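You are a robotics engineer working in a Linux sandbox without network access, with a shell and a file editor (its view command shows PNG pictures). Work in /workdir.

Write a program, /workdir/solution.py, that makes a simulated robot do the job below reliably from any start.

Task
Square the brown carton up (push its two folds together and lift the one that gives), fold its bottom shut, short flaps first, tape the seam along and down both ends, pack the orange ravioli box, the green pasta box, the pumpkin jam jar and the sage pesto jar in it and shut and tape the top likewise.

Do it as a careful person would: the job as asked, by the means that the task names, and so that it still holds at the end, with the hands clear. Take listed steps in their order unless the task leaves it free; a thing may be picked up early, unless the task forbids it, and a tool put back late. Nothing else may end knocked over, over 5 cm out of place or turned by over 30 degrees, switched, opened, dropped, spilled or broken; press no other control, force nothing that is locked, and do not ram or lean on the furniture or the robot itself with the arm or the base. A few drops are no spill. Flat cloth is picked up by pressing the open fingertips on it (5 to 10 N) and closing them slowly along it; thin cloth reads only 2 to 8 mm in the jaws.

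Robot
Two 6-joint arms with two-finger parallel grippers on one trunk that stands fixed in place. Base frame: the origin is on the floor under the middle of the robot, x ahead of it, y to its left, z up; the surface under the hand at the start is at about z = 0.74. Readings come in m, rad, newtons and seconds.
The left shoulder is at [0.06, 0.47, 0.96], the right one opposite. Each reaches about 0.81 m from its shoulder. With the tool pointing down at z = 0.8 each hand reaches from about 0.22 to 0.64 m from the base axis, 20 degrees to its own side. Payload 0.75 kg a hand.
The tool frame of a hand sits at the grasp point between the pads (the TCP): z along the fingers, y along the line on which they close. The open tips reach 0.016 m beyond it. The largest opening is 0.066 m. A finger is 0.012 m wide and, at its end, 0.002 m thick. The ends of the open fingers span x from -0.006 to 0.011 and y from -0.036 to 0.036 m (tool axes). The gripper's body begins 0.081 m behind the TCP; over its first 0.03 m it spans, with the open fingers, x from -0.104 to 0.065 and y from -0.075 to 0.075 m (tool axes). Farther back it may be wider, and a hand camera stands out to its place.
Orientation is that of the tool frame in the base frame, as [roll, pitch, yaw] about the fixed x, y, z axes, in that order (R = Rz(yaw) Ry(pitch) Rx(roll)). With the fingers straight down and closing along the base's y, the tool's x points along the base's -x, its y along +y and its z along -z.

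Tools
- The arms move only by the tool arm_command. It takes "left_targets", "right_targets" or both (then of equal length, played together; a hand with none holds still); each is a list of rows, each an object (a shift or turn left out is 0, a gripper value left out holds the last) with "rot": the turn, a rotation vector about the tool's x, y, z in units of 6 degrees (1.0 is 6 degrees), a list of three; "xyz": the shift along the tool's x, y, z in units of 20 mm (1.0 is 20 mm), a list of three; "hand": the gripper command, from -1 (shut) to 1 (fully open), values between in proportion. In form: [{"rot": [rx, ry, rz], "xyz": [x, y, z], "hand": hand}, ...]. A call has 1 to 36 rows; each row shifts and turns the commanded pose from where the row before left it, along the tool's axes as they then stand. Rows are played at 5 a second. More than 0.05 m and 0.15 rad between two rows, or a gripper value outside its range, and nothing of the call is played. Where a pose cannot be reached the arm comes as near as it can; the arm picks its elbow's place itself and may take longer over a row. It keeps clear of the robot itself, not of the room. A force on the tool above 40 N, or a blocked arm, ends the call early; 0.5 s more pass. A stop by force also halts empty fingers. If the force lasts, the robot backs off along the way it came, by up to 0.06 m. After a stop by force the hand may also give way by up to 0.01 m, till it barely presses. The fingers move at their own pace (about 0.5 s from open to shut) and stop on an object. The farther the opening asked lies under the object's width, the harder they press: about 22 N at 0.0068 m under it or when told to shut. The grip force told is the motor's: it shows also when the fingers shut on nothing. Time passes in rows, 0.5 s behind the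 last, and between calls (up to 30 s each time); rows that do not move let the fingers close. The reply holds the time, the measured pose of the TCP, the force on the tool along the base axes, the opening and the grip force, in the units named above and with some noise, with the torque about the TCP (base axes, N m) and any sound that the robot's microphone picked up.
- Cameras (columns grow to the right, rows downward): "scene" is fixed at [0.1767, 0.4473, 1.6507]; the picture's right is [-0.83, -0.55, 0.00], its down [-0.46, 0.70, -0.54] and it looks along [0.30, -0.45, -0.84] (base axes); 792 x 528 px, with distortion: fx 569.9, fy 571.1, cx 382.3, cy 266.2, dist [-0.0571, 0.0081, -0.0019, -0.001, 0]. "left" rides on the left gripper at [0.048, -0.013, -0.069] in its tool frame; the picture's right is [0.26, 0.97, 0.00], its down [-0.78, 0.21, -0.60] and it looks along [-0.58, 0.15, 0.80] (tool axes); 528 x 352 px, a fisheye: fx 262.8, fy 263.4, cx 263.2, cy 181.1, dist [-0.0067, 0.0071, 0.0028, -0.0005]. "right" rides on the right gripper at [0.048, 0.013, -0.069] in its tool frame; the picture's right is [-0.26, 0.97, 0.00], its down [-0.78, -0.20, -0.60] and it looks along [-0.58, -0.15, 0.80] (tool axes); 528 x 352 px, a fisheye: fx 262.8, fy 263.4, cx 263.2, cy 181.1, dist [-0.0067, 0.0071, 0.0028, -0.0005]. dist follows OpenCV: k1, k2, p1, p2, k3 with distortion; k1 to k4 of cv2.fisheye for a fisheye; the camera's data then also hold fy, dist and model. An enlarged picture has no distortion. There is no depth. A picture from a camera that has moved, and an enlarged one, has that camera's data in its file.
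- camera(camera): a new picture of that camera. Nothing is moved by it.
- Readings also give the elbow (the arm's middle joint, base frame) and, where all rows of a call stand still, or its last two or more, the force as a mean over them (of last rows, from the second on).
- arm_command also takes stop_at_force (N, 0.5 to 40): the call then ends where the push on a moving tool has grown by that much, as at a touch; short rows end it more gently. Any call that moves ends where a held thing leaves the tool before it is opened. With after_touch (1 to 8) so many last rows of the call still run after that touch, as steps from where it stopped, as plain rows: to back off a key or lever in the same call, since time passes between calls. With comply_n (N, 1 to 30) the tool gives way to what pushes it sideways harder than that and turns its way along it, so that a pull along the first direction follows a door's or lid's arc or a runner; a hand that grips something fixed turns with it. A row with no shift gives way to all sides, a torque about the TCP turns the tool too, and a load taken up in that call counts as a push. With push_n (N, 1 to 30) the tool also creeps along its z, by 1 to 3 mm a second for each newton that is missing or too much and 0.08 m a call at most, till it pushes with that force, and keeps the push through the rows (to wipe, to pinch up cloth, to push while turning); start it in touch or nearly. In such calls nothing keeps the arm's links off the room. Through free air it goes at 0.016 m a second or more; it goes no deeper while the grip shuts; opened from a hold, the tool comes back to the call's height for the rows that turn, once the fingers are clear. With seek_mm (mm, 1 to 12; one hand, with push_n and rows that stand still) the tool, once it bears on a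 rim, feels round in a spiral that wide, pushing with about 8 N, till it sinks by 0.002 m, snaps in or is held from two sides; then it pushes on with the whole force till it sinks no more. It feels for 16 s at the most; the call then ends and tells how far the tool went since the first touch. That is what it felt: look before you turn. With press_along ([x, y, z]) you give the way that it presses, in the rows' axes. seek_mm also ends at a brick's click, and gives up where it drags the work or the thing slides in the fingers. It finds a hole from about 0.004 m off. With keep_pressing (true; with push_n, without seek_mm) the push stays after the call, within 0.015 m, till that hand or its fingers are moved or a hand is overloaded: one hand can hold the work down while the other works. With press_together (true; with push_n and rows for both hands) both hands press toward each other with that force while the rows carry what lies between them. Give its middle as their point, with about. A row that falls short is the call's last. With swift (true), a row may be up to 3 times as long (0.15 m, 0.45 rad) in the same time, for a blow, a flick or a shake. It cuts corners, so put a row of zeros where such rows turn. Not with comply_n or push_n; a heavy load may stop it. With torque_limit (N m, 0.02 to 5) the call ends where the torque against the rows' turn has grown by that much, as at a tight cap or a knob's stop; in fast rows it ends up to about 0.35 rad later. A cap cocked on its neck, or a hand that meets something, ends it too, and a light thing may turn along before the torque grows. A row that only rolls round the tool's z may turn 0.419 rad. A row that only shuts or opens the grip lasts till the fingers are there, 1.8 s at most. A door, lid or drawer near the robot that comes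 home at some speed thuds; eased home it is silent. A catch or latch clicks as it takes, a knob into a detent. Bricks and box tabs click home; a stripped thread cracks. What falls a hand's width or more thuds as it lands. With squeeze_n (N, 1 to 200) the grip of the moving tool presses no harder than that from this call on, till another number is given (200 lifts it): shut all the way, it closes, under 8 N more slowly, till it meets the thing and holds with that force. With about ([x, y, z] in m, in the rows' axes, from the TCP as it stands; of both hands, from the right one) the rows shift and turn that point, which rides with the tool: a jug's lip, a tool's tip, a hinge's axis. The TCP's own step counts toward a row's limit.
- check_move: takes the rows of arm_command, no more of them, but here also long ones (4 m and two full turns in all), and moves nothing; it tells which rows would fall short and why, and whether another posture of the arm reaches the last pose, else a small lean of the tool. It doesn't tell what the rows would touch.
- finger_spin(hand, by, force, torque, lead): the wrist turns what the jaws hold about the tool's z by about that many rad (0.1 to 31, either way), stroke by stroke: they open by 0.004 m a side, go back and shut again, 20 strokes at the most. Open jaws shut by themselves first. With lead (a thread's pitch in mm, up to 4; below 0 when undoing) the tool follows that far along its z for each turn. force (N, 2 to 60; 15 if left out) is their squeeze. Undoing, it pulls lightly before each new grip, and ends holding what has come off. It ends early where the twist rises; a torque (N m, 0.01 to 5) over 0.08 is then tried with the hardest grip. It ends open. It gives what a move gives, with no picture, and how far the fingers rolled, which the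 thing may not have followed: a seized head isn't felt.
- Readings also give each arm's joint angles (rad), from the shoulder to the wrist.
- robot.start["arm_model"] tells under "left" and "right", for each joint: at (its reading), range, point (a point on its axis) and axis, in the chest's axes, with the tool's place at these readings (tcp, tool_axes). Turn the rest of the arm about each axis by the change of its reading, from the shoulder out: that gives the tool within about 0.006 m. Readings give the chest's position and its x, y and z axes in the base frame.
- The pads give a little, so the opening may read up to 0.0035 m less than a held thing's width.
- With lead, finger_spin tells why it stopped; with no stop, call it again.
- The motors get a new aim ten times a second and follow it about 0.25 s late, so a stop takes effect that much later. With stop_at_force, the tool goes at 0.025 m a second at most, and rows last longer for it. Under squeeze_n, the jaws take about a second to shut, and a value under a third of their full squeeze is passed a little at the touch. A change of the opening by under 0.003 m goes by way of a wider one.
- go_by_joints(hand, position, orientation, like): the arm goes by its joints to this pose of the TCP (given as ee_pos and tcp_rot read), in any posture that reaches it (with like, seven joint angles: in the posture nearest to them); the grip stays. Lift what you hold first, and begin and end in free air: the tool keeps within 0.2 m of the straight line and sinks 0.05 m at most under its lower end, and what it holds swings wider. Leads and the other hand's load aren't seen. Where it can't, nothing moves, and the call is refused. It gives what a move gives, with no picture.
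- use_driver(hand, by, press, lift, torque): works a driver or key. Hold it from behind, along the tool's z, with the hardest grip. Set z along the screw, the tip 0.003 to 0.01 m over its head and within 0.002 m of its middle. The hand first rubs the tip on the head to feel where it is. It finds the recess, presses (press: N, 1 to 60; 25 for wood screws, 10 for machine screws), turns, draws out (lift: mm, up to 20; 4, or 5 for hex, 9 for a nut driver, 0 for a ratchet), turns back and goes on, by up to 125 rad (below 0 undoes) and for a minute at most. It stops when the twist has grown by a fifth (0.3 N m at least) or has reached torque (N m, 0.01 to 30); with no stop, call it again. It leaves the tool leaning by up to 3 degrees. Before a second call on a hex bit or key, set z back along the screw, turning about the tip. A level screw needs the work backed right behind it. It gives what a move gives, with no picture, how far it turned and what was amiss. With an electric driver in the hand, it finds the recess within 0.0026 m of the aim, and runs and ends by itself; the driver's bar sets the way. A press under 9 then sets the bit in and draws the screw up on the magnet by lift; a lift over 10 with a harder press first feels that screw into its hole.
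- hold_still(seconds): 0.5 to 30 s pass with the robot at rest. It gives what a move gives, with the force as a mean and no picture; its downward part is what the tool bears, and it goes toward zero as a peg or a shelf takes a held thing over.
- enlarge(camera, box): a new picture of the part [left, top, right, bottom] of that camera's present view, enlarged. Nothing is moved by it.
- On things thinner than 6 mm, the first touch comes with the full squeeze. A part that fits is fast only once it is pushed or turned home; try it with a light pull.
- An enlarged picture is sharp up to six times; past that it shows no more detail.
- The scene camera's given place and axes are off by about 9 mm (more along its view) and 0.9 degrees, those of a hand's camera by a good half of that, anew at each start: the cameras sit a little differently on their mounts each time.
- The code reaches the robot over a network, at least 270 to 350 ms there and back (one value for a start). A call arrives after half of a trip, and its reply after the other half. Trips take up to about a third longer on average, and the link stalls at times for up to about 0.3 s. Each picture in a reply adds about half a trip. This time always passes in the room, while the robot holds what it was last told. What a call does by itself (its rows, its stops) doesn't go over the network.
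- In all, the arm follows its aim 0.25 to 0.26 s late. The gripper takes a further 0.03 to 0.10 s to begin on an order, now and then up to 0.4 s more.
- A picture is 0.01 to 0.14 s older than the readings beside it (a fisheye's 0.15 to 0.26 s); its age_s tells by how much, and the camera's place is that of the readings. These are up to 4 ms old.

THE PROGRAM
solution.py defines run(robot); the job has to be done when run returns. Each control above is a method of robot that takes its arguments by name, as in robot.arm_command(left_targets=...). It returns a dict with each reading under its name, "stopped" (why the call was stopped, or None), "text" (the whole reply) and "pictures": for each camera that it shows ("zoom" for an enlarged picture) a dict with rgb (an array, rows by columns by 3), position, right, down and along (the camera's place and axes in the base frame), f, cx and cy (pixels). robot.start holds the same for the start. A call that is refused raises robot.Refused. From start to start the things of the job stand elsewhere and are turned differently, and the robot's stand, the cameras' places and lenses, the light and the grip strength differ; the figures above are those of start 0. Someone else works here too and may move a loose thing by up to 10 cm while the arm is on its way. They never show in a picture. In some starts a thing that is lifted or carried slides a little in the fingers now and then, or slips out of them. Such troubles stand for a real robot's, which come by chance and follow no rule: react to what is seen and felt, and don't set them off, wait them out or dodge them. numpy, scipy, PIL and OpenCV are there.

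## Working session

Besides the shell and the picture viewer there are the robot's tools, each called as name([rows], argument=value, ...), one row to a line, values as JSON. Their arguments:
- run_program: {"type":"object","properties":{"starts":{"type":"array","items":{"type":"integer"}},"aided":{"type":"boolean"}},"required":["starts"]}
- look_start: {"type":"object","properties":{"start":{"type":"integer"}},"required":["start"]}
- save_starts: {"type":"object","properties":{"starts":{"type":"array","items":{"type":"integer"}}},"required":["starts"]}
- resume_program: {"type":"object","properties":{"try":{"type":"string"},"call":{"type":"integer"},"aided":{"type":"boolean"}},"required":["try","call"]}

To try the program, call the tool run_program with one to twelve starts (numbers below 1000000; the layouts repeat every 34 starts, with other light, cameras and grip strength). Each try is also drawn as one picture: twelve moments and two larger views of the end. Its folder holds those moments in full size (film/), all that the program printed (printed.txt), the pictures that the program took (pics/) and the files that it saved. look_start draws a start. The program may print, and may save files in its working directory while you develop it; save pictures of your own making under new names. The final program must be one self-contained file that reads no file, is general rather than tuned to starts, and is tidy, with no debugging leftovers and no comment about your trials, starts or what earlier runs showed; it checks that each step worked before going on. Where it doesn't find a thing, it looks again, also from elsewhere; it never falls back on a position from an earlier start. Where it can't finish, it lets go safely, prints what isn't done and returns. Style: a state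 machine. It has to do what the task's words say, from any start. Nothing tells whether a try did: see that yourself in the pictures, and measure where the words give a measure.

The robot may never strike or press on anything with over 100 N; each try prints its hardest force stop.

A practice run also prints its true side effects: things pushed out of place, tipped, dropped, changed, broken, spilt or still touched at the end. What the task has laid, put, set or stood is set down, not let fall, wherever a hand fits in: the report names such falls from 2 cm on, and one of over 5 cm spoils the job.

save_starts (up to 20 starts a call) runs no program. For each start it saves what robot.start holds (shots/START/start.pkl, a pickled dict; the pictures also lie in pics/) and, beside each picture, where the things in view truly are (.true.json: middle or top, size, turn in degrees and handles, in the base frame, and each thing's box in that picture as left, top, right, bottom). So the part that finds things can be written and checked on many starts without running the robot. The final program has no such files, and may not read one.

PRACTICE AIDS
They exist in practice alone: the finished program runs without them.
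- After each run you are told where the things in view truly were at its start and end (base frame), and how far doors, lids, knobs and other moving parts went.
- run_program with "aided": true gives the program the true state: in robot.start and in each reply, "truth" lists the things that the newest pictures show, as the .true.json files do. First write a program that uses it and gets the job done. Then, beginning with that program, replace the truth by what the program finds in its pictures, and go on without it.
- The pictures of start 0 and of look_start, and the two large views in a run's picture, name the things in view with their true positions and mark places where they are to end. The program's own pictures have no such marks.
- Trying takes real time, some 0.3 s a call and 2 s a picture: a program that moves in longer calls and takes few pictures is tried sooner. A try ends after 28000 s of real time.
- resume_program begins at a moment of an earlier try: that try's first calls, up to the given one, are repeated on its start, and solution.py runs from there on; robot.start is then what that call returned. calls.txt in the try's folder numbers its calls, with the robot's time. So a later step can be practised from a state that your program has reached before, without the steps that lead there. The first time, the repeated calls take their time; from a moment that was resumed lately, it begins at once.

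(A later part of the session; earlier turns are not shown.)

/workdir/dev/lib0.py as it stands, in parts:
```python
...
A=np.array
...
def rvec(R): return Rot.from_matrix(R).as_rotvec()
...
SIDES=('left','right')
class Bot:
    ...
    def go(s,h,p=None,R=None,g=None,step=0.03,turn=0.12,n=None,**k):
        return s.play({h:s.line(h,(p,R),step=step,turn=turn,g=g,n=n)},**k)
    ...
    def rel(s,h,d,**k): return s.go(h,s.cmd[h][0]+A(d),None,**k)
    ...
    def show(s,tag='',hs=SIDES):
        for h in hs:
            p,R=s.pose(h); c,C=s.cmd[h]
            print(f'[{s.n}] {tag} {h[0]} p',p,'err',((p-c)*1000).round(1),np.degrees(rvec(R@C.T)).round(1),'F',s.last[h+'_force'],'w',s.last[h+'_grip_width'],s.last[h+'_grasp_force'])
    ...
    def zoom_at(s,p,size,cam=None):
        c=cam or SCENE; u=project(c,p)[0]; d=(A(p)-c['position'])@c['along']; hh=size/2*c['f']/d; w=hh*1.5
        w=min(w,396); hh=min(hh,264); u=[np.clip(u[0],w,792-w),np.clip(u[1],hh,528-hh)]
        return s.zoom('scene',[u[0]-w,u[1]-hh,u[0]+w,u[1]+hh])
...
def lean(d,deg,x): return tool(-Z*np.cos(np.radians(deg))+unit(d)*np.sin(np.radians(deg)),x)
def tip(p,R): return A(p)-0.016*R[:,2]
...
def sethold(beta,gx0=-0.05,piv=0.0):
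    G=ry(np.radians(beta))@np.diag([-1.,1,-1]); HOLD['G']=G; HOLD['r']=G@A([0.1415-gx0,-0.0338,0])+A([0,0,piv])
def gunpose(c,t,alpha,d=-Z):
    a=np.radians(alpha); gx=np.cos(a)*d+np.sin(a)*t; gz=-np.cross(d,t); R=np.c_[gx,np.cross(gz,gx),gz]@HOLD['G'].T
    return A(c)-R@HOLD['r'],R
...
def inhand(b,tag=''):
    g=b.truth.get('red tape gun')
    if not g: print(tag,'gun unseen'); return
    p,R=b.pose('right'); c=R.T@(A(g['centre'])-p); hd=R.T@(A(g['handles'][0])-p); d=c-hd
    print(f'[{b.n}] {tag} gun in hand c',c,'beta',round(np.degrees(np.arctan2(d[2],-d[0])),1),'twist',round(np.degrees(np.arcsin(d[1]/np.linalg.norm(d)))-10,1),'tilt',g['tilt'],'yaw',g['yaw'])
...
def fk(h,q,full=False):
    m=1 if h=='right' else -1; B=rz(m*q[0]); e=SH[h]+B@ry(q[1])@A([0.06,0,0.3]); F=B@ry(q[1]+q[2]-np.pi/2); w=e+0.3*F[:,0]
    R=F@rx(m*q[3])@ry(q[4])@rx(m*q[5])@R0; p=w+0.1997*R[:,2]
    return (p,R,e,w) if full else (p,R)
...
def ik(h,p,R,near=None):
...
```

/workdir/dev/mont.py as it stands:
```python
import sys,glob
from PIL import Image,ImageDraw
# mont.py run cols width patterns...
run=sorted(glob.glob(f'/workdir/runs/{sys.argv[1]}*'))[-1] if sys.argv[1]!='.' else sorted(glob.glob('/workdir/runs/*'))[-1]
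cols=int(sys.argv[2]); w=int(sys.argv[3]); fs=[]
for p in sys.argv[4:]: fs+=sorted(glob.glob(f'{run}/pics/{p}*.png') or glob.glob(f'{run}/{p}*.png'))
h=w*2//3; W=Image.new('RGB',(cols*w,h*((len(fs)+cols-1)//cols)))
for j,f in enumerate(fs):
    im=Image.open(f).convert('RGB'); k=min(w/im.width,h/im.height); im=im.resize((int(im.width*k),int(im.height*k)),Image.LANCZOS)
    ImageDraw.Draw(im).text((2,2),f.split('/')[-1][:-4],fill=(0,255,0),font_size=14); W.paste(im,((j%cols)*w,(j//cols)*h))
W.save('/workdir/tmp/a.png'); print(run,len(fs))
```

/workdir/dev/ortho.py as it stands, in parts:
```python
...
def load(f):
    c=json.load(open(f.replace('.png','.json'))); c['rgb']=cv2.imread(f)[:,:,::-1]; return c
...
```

resume_program(try="runs/010_start11", call=12, aided=true)

```text
start 11: the program ran to its end; ended at 44 s after 18 calls; force stops 0; side effects: pc gun is still touched; picture: runs/011_start11/film.png
truly, at the start (base frame, m): brown carton middle [0.425, -0.16, 0.742], turned -90.0 degrees; orange ravioli box middle [0.43, 0.151, 0.768], turned 95.0 degrees; brown carton inside top [0.38, -0.16, 0.818], turned -90.0 degrees; green pasta box middle [0.525, 0.159, 0.768], turned 95.0 degrees; pumpkin jam jar middle [0.634, 0.121, 0.772], turned 95.0 degrees; sage pesto jar middle [0.625, 0.216, 0.772], turned 95.0 degrees; brown carton left bottom flap middle [0.34, -0.125, 0.748], turned to 0.0 degrees (shut 90.0, open 0.0); gift board middle [0.535, 0.16, 0.744], turned 95.0 degrees; brown carton front bottom flap middle [0.336, -0.16, 0.742], turned to 0.0 degrees (shut 90.0, open 0.0); brown carton left wall middle [0.425, -0.125, 0.748], turned to 2.0 degrees (shut 90.0, open 0.0); brown carton back bottom flap middle [0.336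, -0.31, 0.751], turned to 0.0 degrees (shut 90.0, open 0.0); brown carton left top flap middle [0.51, -0.125, 0.748], turned to 0.0 degrees (shut 90.0, open 0.0); brown carton back wall middle [0.425, -0.31, 0.751], turned to 178.0 degrees (shut 90.0, open 0.0); brown carton front top flap middle [0.514, -0.16, 0.742], turned to 0.0 degrees (shut 90.0, open 0.0); brown carton right bottom flap middle [0.34, -0.345, 0.744], turned to -0.0 degrees (shut 90.0, open 0.0); brown carton back top flap middle [0.514, -0.31, 0.751], turned to 0.0 degrees (shut 90.0, open 0.0)
truly, at the end (base frame, m): brown carton middle [0.31, -0.137, 0.742], turned -119.0 degrees; orange ravioli box middle [0.43, 0.151, 0.768], turned 95.0 degrees; brown carton inside top [0.271, -0.115, 0.818], turned -119.0 degrees; green pasta box middle [0.525, 0.159, 0.768], turned 95.0 degrees; pumpkin jam jar middle [0.634, 0.121, 0.772], turned 95.0 degrees; sage pesto jar middle [0.625, 0.216, 0.772], turned 95.0 degrees; red tape gun middle [0.381, -0.302, 0.956], turned 1.0 degrees; brown carton back top flap middle [0.315, -0.311, 0.751], turned to 0.5 degrees (shut 90.0, open 0.0); brown carton back wall middle [0.237, -0.268, 0.751], turned to 178.0 degrees (shut 90.0, open 0.0); brown carton front top flap middle [0.388, -0.18, 0.742], turned to 0.0 degrees (shut 90.0, open 0.0); brown carton left top flap middle [0.402, -0.147, 0.748], turned to 0.0 degrees (shut 90.0, open 0.0); brown carton left wall middle [0.327, -0.106, 0.748], turned to 2.0 degrees (shut 90.0, open 0.0); brown carton back bottom flap middle [0.16, -0.224, 0.751], turned to 0.0 degrees (shut 90.0, open 0.0); brown carton front bottom flap middle [0.233, -0.093, 0.742], turned to 0.0 degrees (shut 90.0, open 0.0);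 brown carton left bottom flap middle [0.253, -0.065, 0.748], turned to 0.0 degrees (shut 90.0, open 0.0); gift board middle [0.535, 0.16, 0.744], turned 95.0 degrees
truly, parts that move: brown carton left bottom flap turns from 90 (shut) to 0 (open) degrees: 0 at the start, 0 to 0 on the way, 0 at the end; brown carton front bottom flap turns from 90 (shut) to 0 (open) degrees: 0 at the start, 0 to 0 on the way, 0 at the end; brown carton left wall turns from 90 (shut) to 0 (open) degrees: 2 at the start, 2 to 2 on the way, 2 at the end; brown carton back bottom flap turns from 90 (shut) to 0 (open) degrees: 0 at the start, 0 to 0 on the way, 0 at the end; brown carton left top flap turns from 90 (shut) to 0 (open) degrees: 0 at the start, 0 to 0 on the way, 0 at the end; brown carton back wall turns from 90 (shut) to 0 (open) degrees: 178 at the start, 178 to 178 on the way, 178 at the end; brown carton front top flap turns from 90 (shut) to 0 (open) degrees: 0 at the start, 0 to 0 on the way, 0 at the end; brown carton right bottom flap turns from 90 (shut) to 0 (open) degrees: -0 at the start, -0 to 0.1 on the way, 0.1 at the end
  jgo right [0.04 0.17 1.73 1.01 1.14 1.03]
[15] upright gun in hand c [-0.0435  0.0215  0.0342] beta 40.5 twist 1.5 tilt 90 yaw 3.0
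[17] dn r p [ 0.4945 -0.3004  0.975 ] err [-1.8 -0.4  0.5] [ 0.1  0.7 -0.2] F [1.5, -0.9, -0.1] w 0.022 27.9
[18] dn r p [ 0.4948 -0.3005  0.9683] err [-1.5 -0.5  0.8] [ 0.1  0.6 -0.1] F [1.7, 0.8, 0.5] w 0.022 28.2
[19] dn r p [ 0.4944 -0.3003  0.9606] err [-1.9 -0.3  0.1] [ 0.3  0.7 -0.2] F [1.6, 0.3, 0.4] w 0.022 28.0
[20] dn r p [ 0.4953 -0.2996  0.9579] err [-1.   0.4  4.4] [ 0.5  0.  -0.1] F [2.7, -0.9, 4.0] w 0.022 28.2
[21] dn r p [ 0.4967 -0.2987  0.9567] err [ 0.4  1.3 10.2] [ 0.9 -0.8 -0.1] F [2.7, -0.7, 7.5] w 0.022 27.6
[22] dn r p [ 0.4994 -0.2977  0.9557] err [ 3.1  2.3 16.2] [ 1.3 -1.9 -0.1] F [1.8, -1.2, 12.5] w 0.022 28.4
[23] dn r p [ 0.4989 -0.2984  0.9435] err [ 2.6  1.6 11. ] [ 0.8 -1.7  0.2] F [1.8, -0.1, 8.1] w 0.0221 28.4
[24]  gun in hand c [-0.0426  0.0229  0.0328] beta 40.0 twist 3.0 tilt 91 yaw 4.0
[25] drag r p [ 0.452  -0.2988  0.9388] err [5.7 1.2 6.3] [ 0.9 -2.   0.4] F [9.9, -0.3, 6.4] w 0.0226 28.4
[26] drag r p [ 0.4009 -0.2991  0.9388] err [4.6 0.9 6.3] [ 0.9 -2.   0.4] F [8.9, -0.8, 5.7] w 0.0226 28.3
[27] drag r p [ 0.3516 -0.2987  0.939 ] err [5.3 1.3 6.5] [ 0.8 -1.8  0.4] F [8.9, -0.2, 4.1] w 0.0226 28.0
[28]  gun in hand c [-0.0414  0.0258  0.0321] beta 39.4 twist 6.3 tilt 90 yaw 2.0
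[29] lift r p [ 0.3433 -0.3006  1.0007] err [ -3.   -0.6 -11.8] [ 0.2  2.3 -0.5] F [0.9, 2.3, -11.7] w 0.0215 28.0
[30]  gun in hand c [-0.0428  0.0223  0.0331] beta 39.7 twist 2.6 tilt 90 yaw 1.0
```

```bash
cd /workdir; head -n 4 runs/011*/printed.txt; python3 dev/mont.py . 3 640 '0??_zoom' 
```

```text
  jgo right [0.04 0.17 1.73 1.01 1.14 1.03]
[15] upright gun in hand c [-0.0435  0.0215  0.0342] beta 40.5 twist 1.5 tilt 90 yaw 3.0
[17] dn r p [ 0.4945 -0.3004  0.975 ] err [-1.8 -0.4  0.5] [ 0.1  0.7 -0.2] F [1.5, -0.9, -0.1] w 0.022 27.9
[18] dn r p [ 0.4948 -0.3005  0.9683] err [-1.5 -0.5  0.8] [ 0.1  0.6 -0.1] F [1.7, 0.8, 0.5] w 0.022 28.2
/workdir/runs/011_start11 3
```

View /workdir/tmp/a.png

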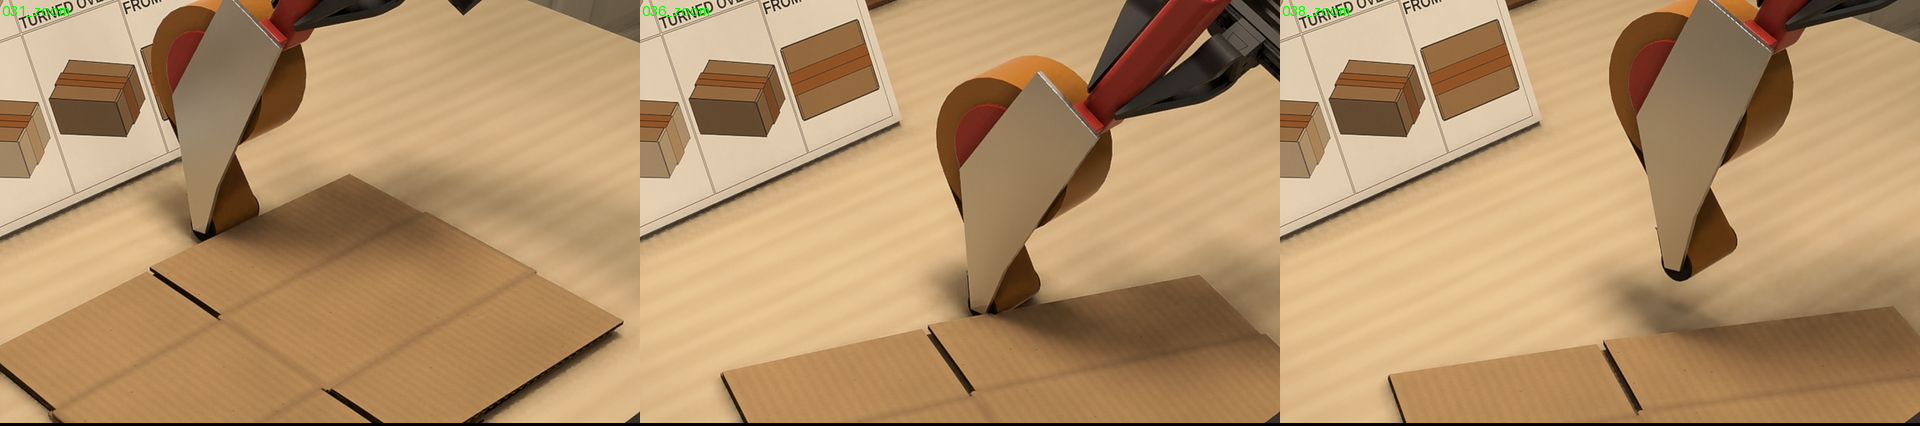

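```bash
cd /workdir; cat > dev/e6.py <<'E'
def main(b):
    sethold(39); t=-X
    RL=lean([0.6,-0.8,0],35,-X)
    b.go('left',tip([0.40,-0.09,0.82],RL),RL,g=0); b.go('left',tip([0.40,-0.09,0.74],RL),step=0.015); b.show('hold',['left'])
    b.go('right',*gunpose([0.48,-0.30,0.79],t,-35),step=0.015)
    b.rel('right',[0,0,-0.03],step=0.007)
    for i in range(3): b.rel('right',[0,0,-0.005],n=2); b.show('dn',['right'])
    b.zoom_at([0.45,-0.3,0.8],0.25);inhand(b)
    for i in range(2): b.rel('right',t*0.05,step=0.008); b.show('drag',['right'])
    b.zoom_at([0.45,-0.3,0.8],0.25);inhand(b)
    b.rel('right',[0,0.0,0.08],step=0.01); b.show('lift',['right'])
    b.zoom_at([0.45,-0.3,0.8],0.25);inhand(b)
E
./mk -r 011 15 dev/e6.py
```

```text
runs/011_start11 camera
```

resume_program(try="runs/011_start11", call=15, aided=true)

```text
start 11: the program ran to its end; ended at 46 s after 14 calls; force stops 0; side effects: pc carton left is still touched; pc gun is still touched; picture: runs/012_start11/film.png
truly, at the start (base frame, m): brown carton middle [0.425, -0.16, 0.742], turned -90.0 degrees; orange ravioli box middle [0.43, 0.151, 0.768], turned 95.0 degrees; brown carton inside top [0.38, -0.16, 0.818], turned -90.0 degrees; green pasta box middle [0.525, 0.159, 0.768], turned 95.0 degrees; pumpkin jam jar middle [0.634, 0.121, 0.772], turned 95.0 degrees; sage pesto jar middle [0.625, 0.216, 0.772], turned 95.0 degrees; brown carton left bottom flap middle [0.34, -0.125, 0.748], turned to 0.0 degrees (shut 90.0, open 0.0); gift board middle [0.535, 0.16, 0.744], turned 95.0 degrees; brown carton front bottom flap middle [0.336, -0.16, 0.742], turned to 0.0 degrees (shut 90.0, open 0.0); brown carton left wall middle [0.425, -0.125, 0.748],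 turned to 2.0 degrees (shut 90.0, open 0.0); brown carton back bottom flap middle [0.336, -0.31, 0.751], turned to 0.0 degrees (shut 90.0, open 0.0); brown carton left top flap middle [0.51, -0.125, 0.748], turned to 0.0 degrees (shut 90.0, open 0.0); brown carton back wall middle [0.425, -0.31, 0.751], turned to 178.0 degrees (shut 90.0, open 0.0); brown carton front top flap middle [0.514, -0.16, 0.742], turned to 0.0 degrees (shut 90.0, open 0.0); brown carton right bottom flap middle [0.34, -0.345, 0.744], turned to -0.0 degrees (shut 90.0, open 0.0); brown carton back top flap middle [0.514, -0.31, 0.751], turned to 0.0 degrees (shut 90.0, open 0.0)
truly, at the end (base frame, m): brown carton middle [0.429, -0.168, 0.742], turned -90.0 degrees; orange ravioli box middle [0.43, 0.151, 0.768], turned 95.0 degrees; brown carton inside top [0.385, -0.168, 0.818], turned -90.0 degrees; green pasta box middle [0.525, 0.159, 0.768], turned 95.0 degrees; pumpkin jam jar middle [0.634, 0.121, 0.772], turned 95.0 degrees; sage pesto jar middle [0.625, 0.216, 0.772], turned 95.0 degrees; brown carton left wall middle [0.43, -0.133, 0.748], turned to 2.0 degrees (shut 90.0, open 0.0); brown carton left bottom flap middle [0.345, -0.133, 0.748], turned to 0.0 degrees (shut 90.0, open 0.0); red tape gun middle [0.341, -0.302, 0.957], turned 2.0 degrees; brown carton front bottom flap middle [0.341, -0.168, 0.742], turned to 0.1 degrees (shut 90.0, open 0.0); brown carton left top flap middle [0.515, -0.134, 0.748], turned to 0.0 degrees (shut 90.0, open 0.0); brown carton front top flap middle [0.518, -0.169, 0.742], turned to 0.0 degrees (shut 90.0, open 0.0); brown carton back wall middle [0.428, -0.318, 0.751], turned to 178.0 degrees (shut 90.0, open 0.0); brown carton back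 bottom flap middle [0.34, -0.318, 0.751], turned to 0.0 degrees (shut 90.0, open 0.0); brown carton back top flap middle [0.517, -0.319, 0.751], turned to 0.5 degrees (shut 90.0, open 0.0); brown carton right bottom flap middle [0.343, -0.353, 0.744], turned to -0.0 degrees (shut 90.0, open 0.0)
truly, parts that move: brown carton left bottom flap turns from 90 (shut) to 0 (open) degrees: 0 at the start, 0 to 0 on the way, 0 at the end; brown carton front bottom flap turns from 90 (shut) to 0 (open) degrees: 0 at the start, 0 to 0.1 on the way, 0.1 at the end; brown carton left wall turns from 90 (shut) to 0 (open) degrees: 2 at the start, 2 to 2 on the way, 2 at the end; brown carton back bottom flap turns from 90 (shut) to 0 (open) degrees: 0 at the start, 0 to 0 on the way, 0 at the end; brown carton left top flap turns from 90 (shut) to 0 (open) degrees: 0 at the start, 0 to 0 on the way, 0 at the end; brown carton back wall turns from 90 (shut) to 0 (open) degrees: 178 at the start, 178 to 178 on the way, 178 at the end; brown carton front top flap turns from 90 (shut) to 0 (open) degrees: 0 at the start, 0 to 0 on the way, 0 at the end; brown carton right bottom flap turns from 90 (shut) to 0 (open) degrees: -0 at the start, -0 to -0 on the way, -0 at the end
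[18] hold l p [ 0.3991 -0.0863  0.7713] err [ 4.6 -3.6 18.2] [-0.5 -1.  -0.1] F [-6.9, 13.9, 12.8] w 0.0327 0.0
[21] dn r p [ 0.3988 -0.2977  0.9388] err [1.  2.3 7.5] [ 0.5 -1.1  0.2] F [1.3, -0.7, 5.3] w 0.0218 28.4
[22] dn r p [ 0.4007 -0.2974  0.9369] err [ 2.9  2.6 10.6] [ 0.6 -1.8  0.4] F [1.3, -0.6, 8.4] w 0.0218 28.3
[23] dn r p [ 0.4022 -0.2976  0.9333] err [ 4.4  2.4 12. ] [ 0.4 -2.6  0.6] F [1.3, 0.4, 9.8] w 0.0217 28.2
[24]  gun in hand c [-0.0438  0.0239  0.034 ] beta 40.1 twist 3.3 tilt 90 yaw 3.0
[25] drag r p [ 0.3521 -0.298   0.9273] err [4.3 2.  6. ] [ 0.4 -2.   0.6] F [7.8, -1.9, 1.0] w 0.0224 27.8
[26] drag r p [ 0.3004 -0.2982  0.9269] err [2.6 1.8 5.6] [ 0.2 -2.1  0.8] F [7.9, -1.6, 0.4] w 0.0224 28.1
[27]  gun in hand c [-0.0421  0.0279  0.0332] beta 40.1 twist 6.9 tilt 90 yaw 2.0
[28] lift r p [ 0.2926 -0.3007  0.9914] err [-5.2 -0.7 -9.9] [ 0.3  2.2 -0.5] F [1.4, 2.3, -11.9] w 0.0217 27.7
[29]  gun in hand c [-0.0435  0.022   0.0339] beta 39.8 twist 2.2 tilt 90 yaw 1.0
```

```bash
cd /workdir; python3 dev/mont.py . 3 640 '0??_zoom' 
```

```text
/workdir/runs/012_start11 3
```

View /workdir/tmp/a.png

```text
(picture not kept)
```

```bash
cd /workdir
cat > dev/e6.py <<'E'
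def main(b):
    sethold(39); t=-X
    b.go('right',*gunpose([0.455,-0.125,0.80],t,-15),step=0.025)
    b.rel('right',[0,0,-0.04],step=0.007)
    for i in range(4): b.rel('right',[0,0,-0.007],n=2); b.show('dn',['right'])
    b.zoom_at([0.42,-0.13,0.78],0.25);inhand(b)
    for i in range(2): b.rel('right',t*0.045,step=0.005); b.show('drag',['right'])
    b.zoom_at([0.42,-0.13,0.78],0.25);inhand(b)
    b.rel('right',[0,0.0,0.08],step=0.01); b.show('lift',['right'])
    b.zoom_at([0.42,-0.13,0.78],0.25);inhand(b)
E
./mk -r 011 15 dev/e6.py
```

```text
runs/011_start11 camera
```

resume_program(try="runs/011_start11", call=15, aided=true)

```text
start 11: the program ran to its end; ended at 44 s after 13 calls; force stops 0; side effects: pc gun is still touched; picture: runs/013_start11/film.png
truly, at the start (base frame, m): brown carton middle [0.425, -0.16, 0.742], turned -90.0 degrees; orange ravioli box middle [0.43, 0.151, 0.768], turned 95.0 degrees; brown carton inside top [0.38, -0.16, 0.818], turned -90.0 degrees; green pasta box middle [0.525, 0.159, 0.768], turned 95.0 degrees; pumpkin jam jar middle [0.634, 0.121, 0.772], turned 95.0 degrees; sage pesto jar middle [0.625, 0.216, 0.772], turned 95.0 degrees; brown carton left bottom flap middle [0.34, -0.125, 0.748], turned to 0.0 degrees (shut 90.0, open 0.0); gift board middle [0.535, 0.16, 0.744], turned 95.0 degrees; brown carton front bottom flap middle [0.336, -0.16, 0.742], turned to 0.0 degrees (shut 90.0, open 0.0); brown carton left wall middle [0.425, -0.125, 0.748], turned to 2.0 degrees (shut 90.0, open 0.0); brown carton back bottom flap middle [0.336, -0.31, 0.751], turned to 0.0 degrees (shut 90.0, open 0.0); brown carton left top flap middle [0.51, -0.125, 0.748], turned to 0.0 degrees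 (shut 90.0, open 0.0); brown carton back wall middle [0.425, -0.31, 0.751], turned to 178.0 degrees (shut 90.0, open 0.0); brown carton front top flap middle [0.514, -0.16, 0.742], turned to 0.0 degrees (shut 90.0, open 0.0); brown carton right bottom flap middle [0.34, -0.345, 0.744], turned to -0.0 degrees (shut 90.0, open 0.0); brown carton back top flap middle [0.514, -0.31, 0.751], turned to 0.0 degrees (shut 90.0, open 0.0)
truly, at the end (base frame, m): brown carton middle [0.425, -0.16, 0.742], turned -90.0 degrees; orange ravioli box middle [0.43, 0.151, 0.768], turned 95.0 degrees; brown carton inside top [0.38, -0.16, 0.818], turned -90.0 degrees; green pasta box middle [0.525, 0.159, 0.768], turned 95.0 degrees; pumpkin jam jar middle [0.634, 0.121, 0.772], turned 95.0 degrees; sage pesto jar middle [0.625, 0.216, 0.772], turned 95.0 degrees; red tape gun middle [0.379, -0.132, 0.94], turned -14.0 degrees; brown carton left bottom flap middle [0.34, -0.125, 0.748], turned to 0.1 degrees (shut 90.0, open 0.0); brown carton front bottom flap middle [0.336, -0.16, 0.742], turned to 0.0 degrees (shut 90.0, open 0.0); brown carton left wall middle [0.425, -0.125, 0.748], turned to 2.0 degrees (shut 90.0, open 0.0); brown carton left top flap middle [0.51, -0.125, 0.748], turned to 0.0 degrees (shut 90.0, open 0.0); brown carton front top flap middle [0.514, -0.16, 0.742], turned to 0.1 degrees (shut 90.0, open 0.0); brown carton back bottom flap middle [0.336, -0.31, 0.751], turned to 0.0 degrees (shut 90.0, open 0.0); brown carton back wall middle [0.425, -0.31, 0.751], turned to 178.0 degrees (shut 90.0, open 0.0); brown carton right bottom flap middle [0.34, -0.345, 0.744], turned to -0.0 degrees (shut 90.0, open 0.0); brown carton back top flap middle [0.514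, -0.31, 0.751], turned to 0.0 degrees (shut 90.0, open 0.0)
truly, parts that move: brown carton left bottom flap turns from 90 (shut) to 0 (open) degrees: 0 at the start, 0 to 0.1 on the way, 0.1 at the end; brown carton front bottom flap turns from 90 (shut) to 0 (open) degrees: 0 at the start, 0 to 0 on the way, 0 at the end; brown carton left wall turns from 90 (shut) to 0 (open) degrees: 2 at the start, 2 to 2 on the way, 2 at the end; brown carton back bottom flap turns from 90 (shut) to 0 (open) degrees: 0 at the start, 0 to 0 on the way, 0 at the end; brown carton left top flap turns from 90 (shut) to 0 (open) degrees: 0 at the start, 0 to 0 on the way, 0 at the end; brown carton back wall turns from 90 (shut) to 0 (open) degrees: 178 at the start, 178 to 178 on the way, 178 at the end; brown carton front top flap turns from 90 (shut) to 0 (open) degrees: 0 at the start, 0 to 0.1 on the way, 0.1 at the end; brown carton right bottom flap turns from 90 (shut) to 0 (open) degrees: -0 at the start, -0 to -0 on the way, -0 at the end
[19] dn r p [ 0.4398 -0.1235  0.9606] err [ 1.7  1.5 13.9] [ 1.2 -0.5 -0.1] F [2.1, 0.4, 8.0] w 0.022 27.9
[20] dn r p [ 0.44   -0.1206  0.9597] err [ 1.9  4.4 20. ] [ 2.1 -0.7 -0.1] F [1.8, 2.5, 12.4] w 0.0219 28.5
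[21] dn r p [ 0.4394 -0.1183  0.9589] err [ 1.3  6.7 26.2] [ 2.6 -1.1 -0.2] F [2.5, 1.4, 15.5] w 0.0219 27.7
[22] dn r p [ 0.4401 -0.1168  0.958 ] err [ 2.   8.2 32.3] [ 3.1 -1.7 -0.1] F [1.1, 2.0, 18.7] w 0.0219 28.5
[23]  gun in hand c [-0.0457  0.0212  0.0297] beta 35.6 twist 1.5 tilt 90 yaw -1.0
[24] drag r p [ 0.3984 -0.1187  0.9463] err [ 5.3  6.3 20.6] [ 1.8 -3.2  1.4] F [8.1, 5.0, 12.4] w 0.024 28.9
[25] drag r p [ 0.3549 -0.1198  0.9432] err [ 6.8  5.2 17.5] [ 1.5 -3.5  1.4] F [8.6, 4.1, 10.1] w 0.0245 28.4
[26]  gun in hand c [-0.0389  0.0319  0.0261] beta 36.1 twist 13.9 tilt 86 yaw -3.0
[27] lift r p [ 0.3471 -0.1265  0.987 ] err [ -1.   -1.5 -18.7] [-1.3  2.3 -0.4] F [-0.8, 1.2, -10.7] w 0.0219 28.4
[28]  gun in hand c [-0.0438  0.0208  0.0301] beta 37.3 twist 2.3 tilt 86 yaw -14.0
```

```bash
cd /workdir; python3 dev/mont.py . 3 640 '0??_zoom' 
```

```text
/workdir/runs/013_start11 3
```

View /workdir/tmp/a.png

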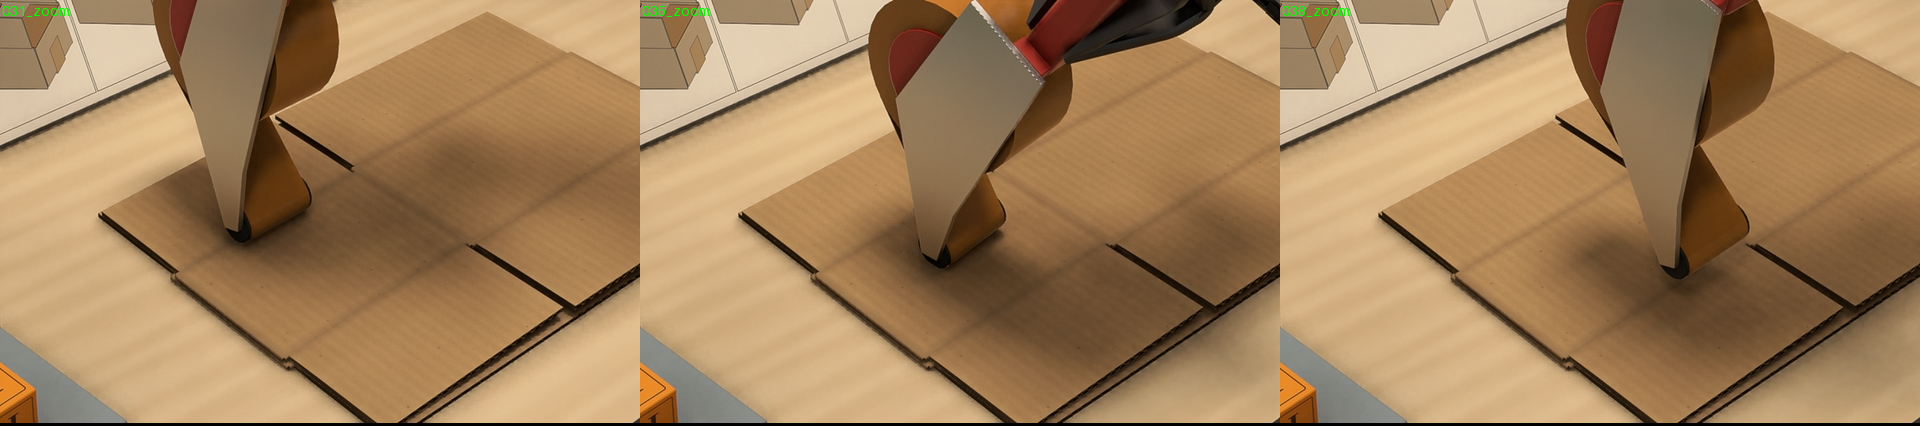

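```bash
cd /workdir
cat >> dev/lib0.py <<'E'
def jac(h,q):
    p,R=fk(h,q); J=np.zeros((6,6))
    for i in range(6):
        d=q.copy(); d[i]+=1e-5; a,B=fk(h,d); J[:,i]=np.r_[a-p,rvec(B@R.T)]/1e-5
    return J
E
python3 - <<'E'
import sys,glob; sys.path.insert(0,'/workdir/dev')
from lib0 import *
D={h:[] for h in SIDES}
for f in sorted(glob.glob('/workdir/runs/*/log.pkl')):
  if '009' in f or '010' in f: continue
  for e in pickle.load(open(f,'rb')):
    r=e[3]
    if e[1]!='arm_command' or r['stopped'] or 'out of reach' in r['text']: continue
    for h in SIDES:
        if h+'_targets' not in e[2]: continue
        q=r[h+'_joint angles']; q=A(q[:2]+q[3:]); qc=ik(h,*e[4][h],near=q)
        if qc is None: continue
        tau=jac(h,q).T@np.r_[r[h+'_force'],r[h+'_ft_torque']]
        D[h].append(np.r_[q-qc,tau,int(f.split('/')[-2][:3])])
for h in SIDES:
    d=A(D[h]); print(h,len(d))
    for i in range(6):
        k=np.polyfit(d[:,i],d[:,6+i],1); print(i,k.round(2),'res',np.std(d[:,6+i]-np.polyval(k,d[:,i])).round(2),'dq range',d[:,i].min().round(3),d[:,i].max().round(3))
d=A(D['right'])
for x in d[d[:,12]==4]: print(x[:6].round(3),x[6:12].round(2))
E
```

```text
left 31
0 [191.25   0.02] res 0.87 dq range -0.041 0.004
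1 [90.35 -4.13] res 3.9 dq range -0.049 0.016
2 [248.72   1.1 ] res 1.94 dq range -0.038 0.013
3 [43.29  0.4 ] res 0.4 dq range -0.039 0.002
4 [-51.6    1.54] res 2.61 dq range -0.006 0.028
5 [ 8.53 -0.07] res 0.06 dq range -0.015 0.049
right 75
0 [145.98  -0.15] res 0.73 dq range -0.079 0.013
1 [106.8   -0.99] res 2.33 dq range -0.052 0.038
2 [229.94   0.18] res 1.61 dq range -0.029 0.023
3 [85.32 -0.53] res 0.68 dq range -0.041 0.024
4 [30.53  0.05] res 1.26 dq range -0.013 0.036
5 [17.49  0.02] res 0.12 dq range -0.042 0.017
[-0.     0.001 -0.003  0.001  0.005 -0.   ] [-0.48  0.86  1.68 -0.26  0.64  0.  ]
[-0.     0.001 -0.003  0.001  0.005 -0.   ] [0.33 0.55 1.39 0.1  0.61 0.  ]
[-0.     0.001 -0.003  0.001  0.005 -0.   ] [0.22 0.25 0.9  0.09 0.38 0.03]
[-0.002  0.022 -0.007  0.012  0.006 -0.007] [-0.04  0.2  -2.95 -0.02 -1.83  0.01]
[-0.005  0.02  -0.005  0.012  0.004 -0.007] [ 0.    0.18 -2.57  0.02 -1.58  0.02]
[-0.005  0.018 -0.003  0.012  0.002 -0.007] [ 0.18  0.27 -2.67  0.12 -1.69  0.03]
[-0.    -0.012  0.017  0.012 -0.013  0.   ] [ 0.49  0.68  3.09  0.31  1.92 -0.03]
[ 0.003  0.002 -0.029  0.     0.036 -0.004] [ 0.14  0.14 -2.95  0.01 -1.96 -0.03]
[ 0.003 -0.023 -0.013  0.009  0.031 -0.004] [ 0.22  0.07 -2.38  0.22 -1.34  0.05]
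[ 0.003 -0.043  0.005  0.     0.014  0.001] [-0.08  0.57  2.91  0.08  1.5   0.  ]
[-0.002 -0.045  0.004 -0.005  0.021 -0.006] [ 0.06  0.12  1.97 -0.06  1.36 -0.05]
[ 0.005 -0.007  0.007 -0.002  0.016  0.003] [ 0.37  1.96  1.02  0.12 -0.38  0.  ]
[ 0.004 -0.046  0.005  0.007  0.016 -0.003] [ 0.39 -0.75  0.28  0.12  0.64 -0.02]
```

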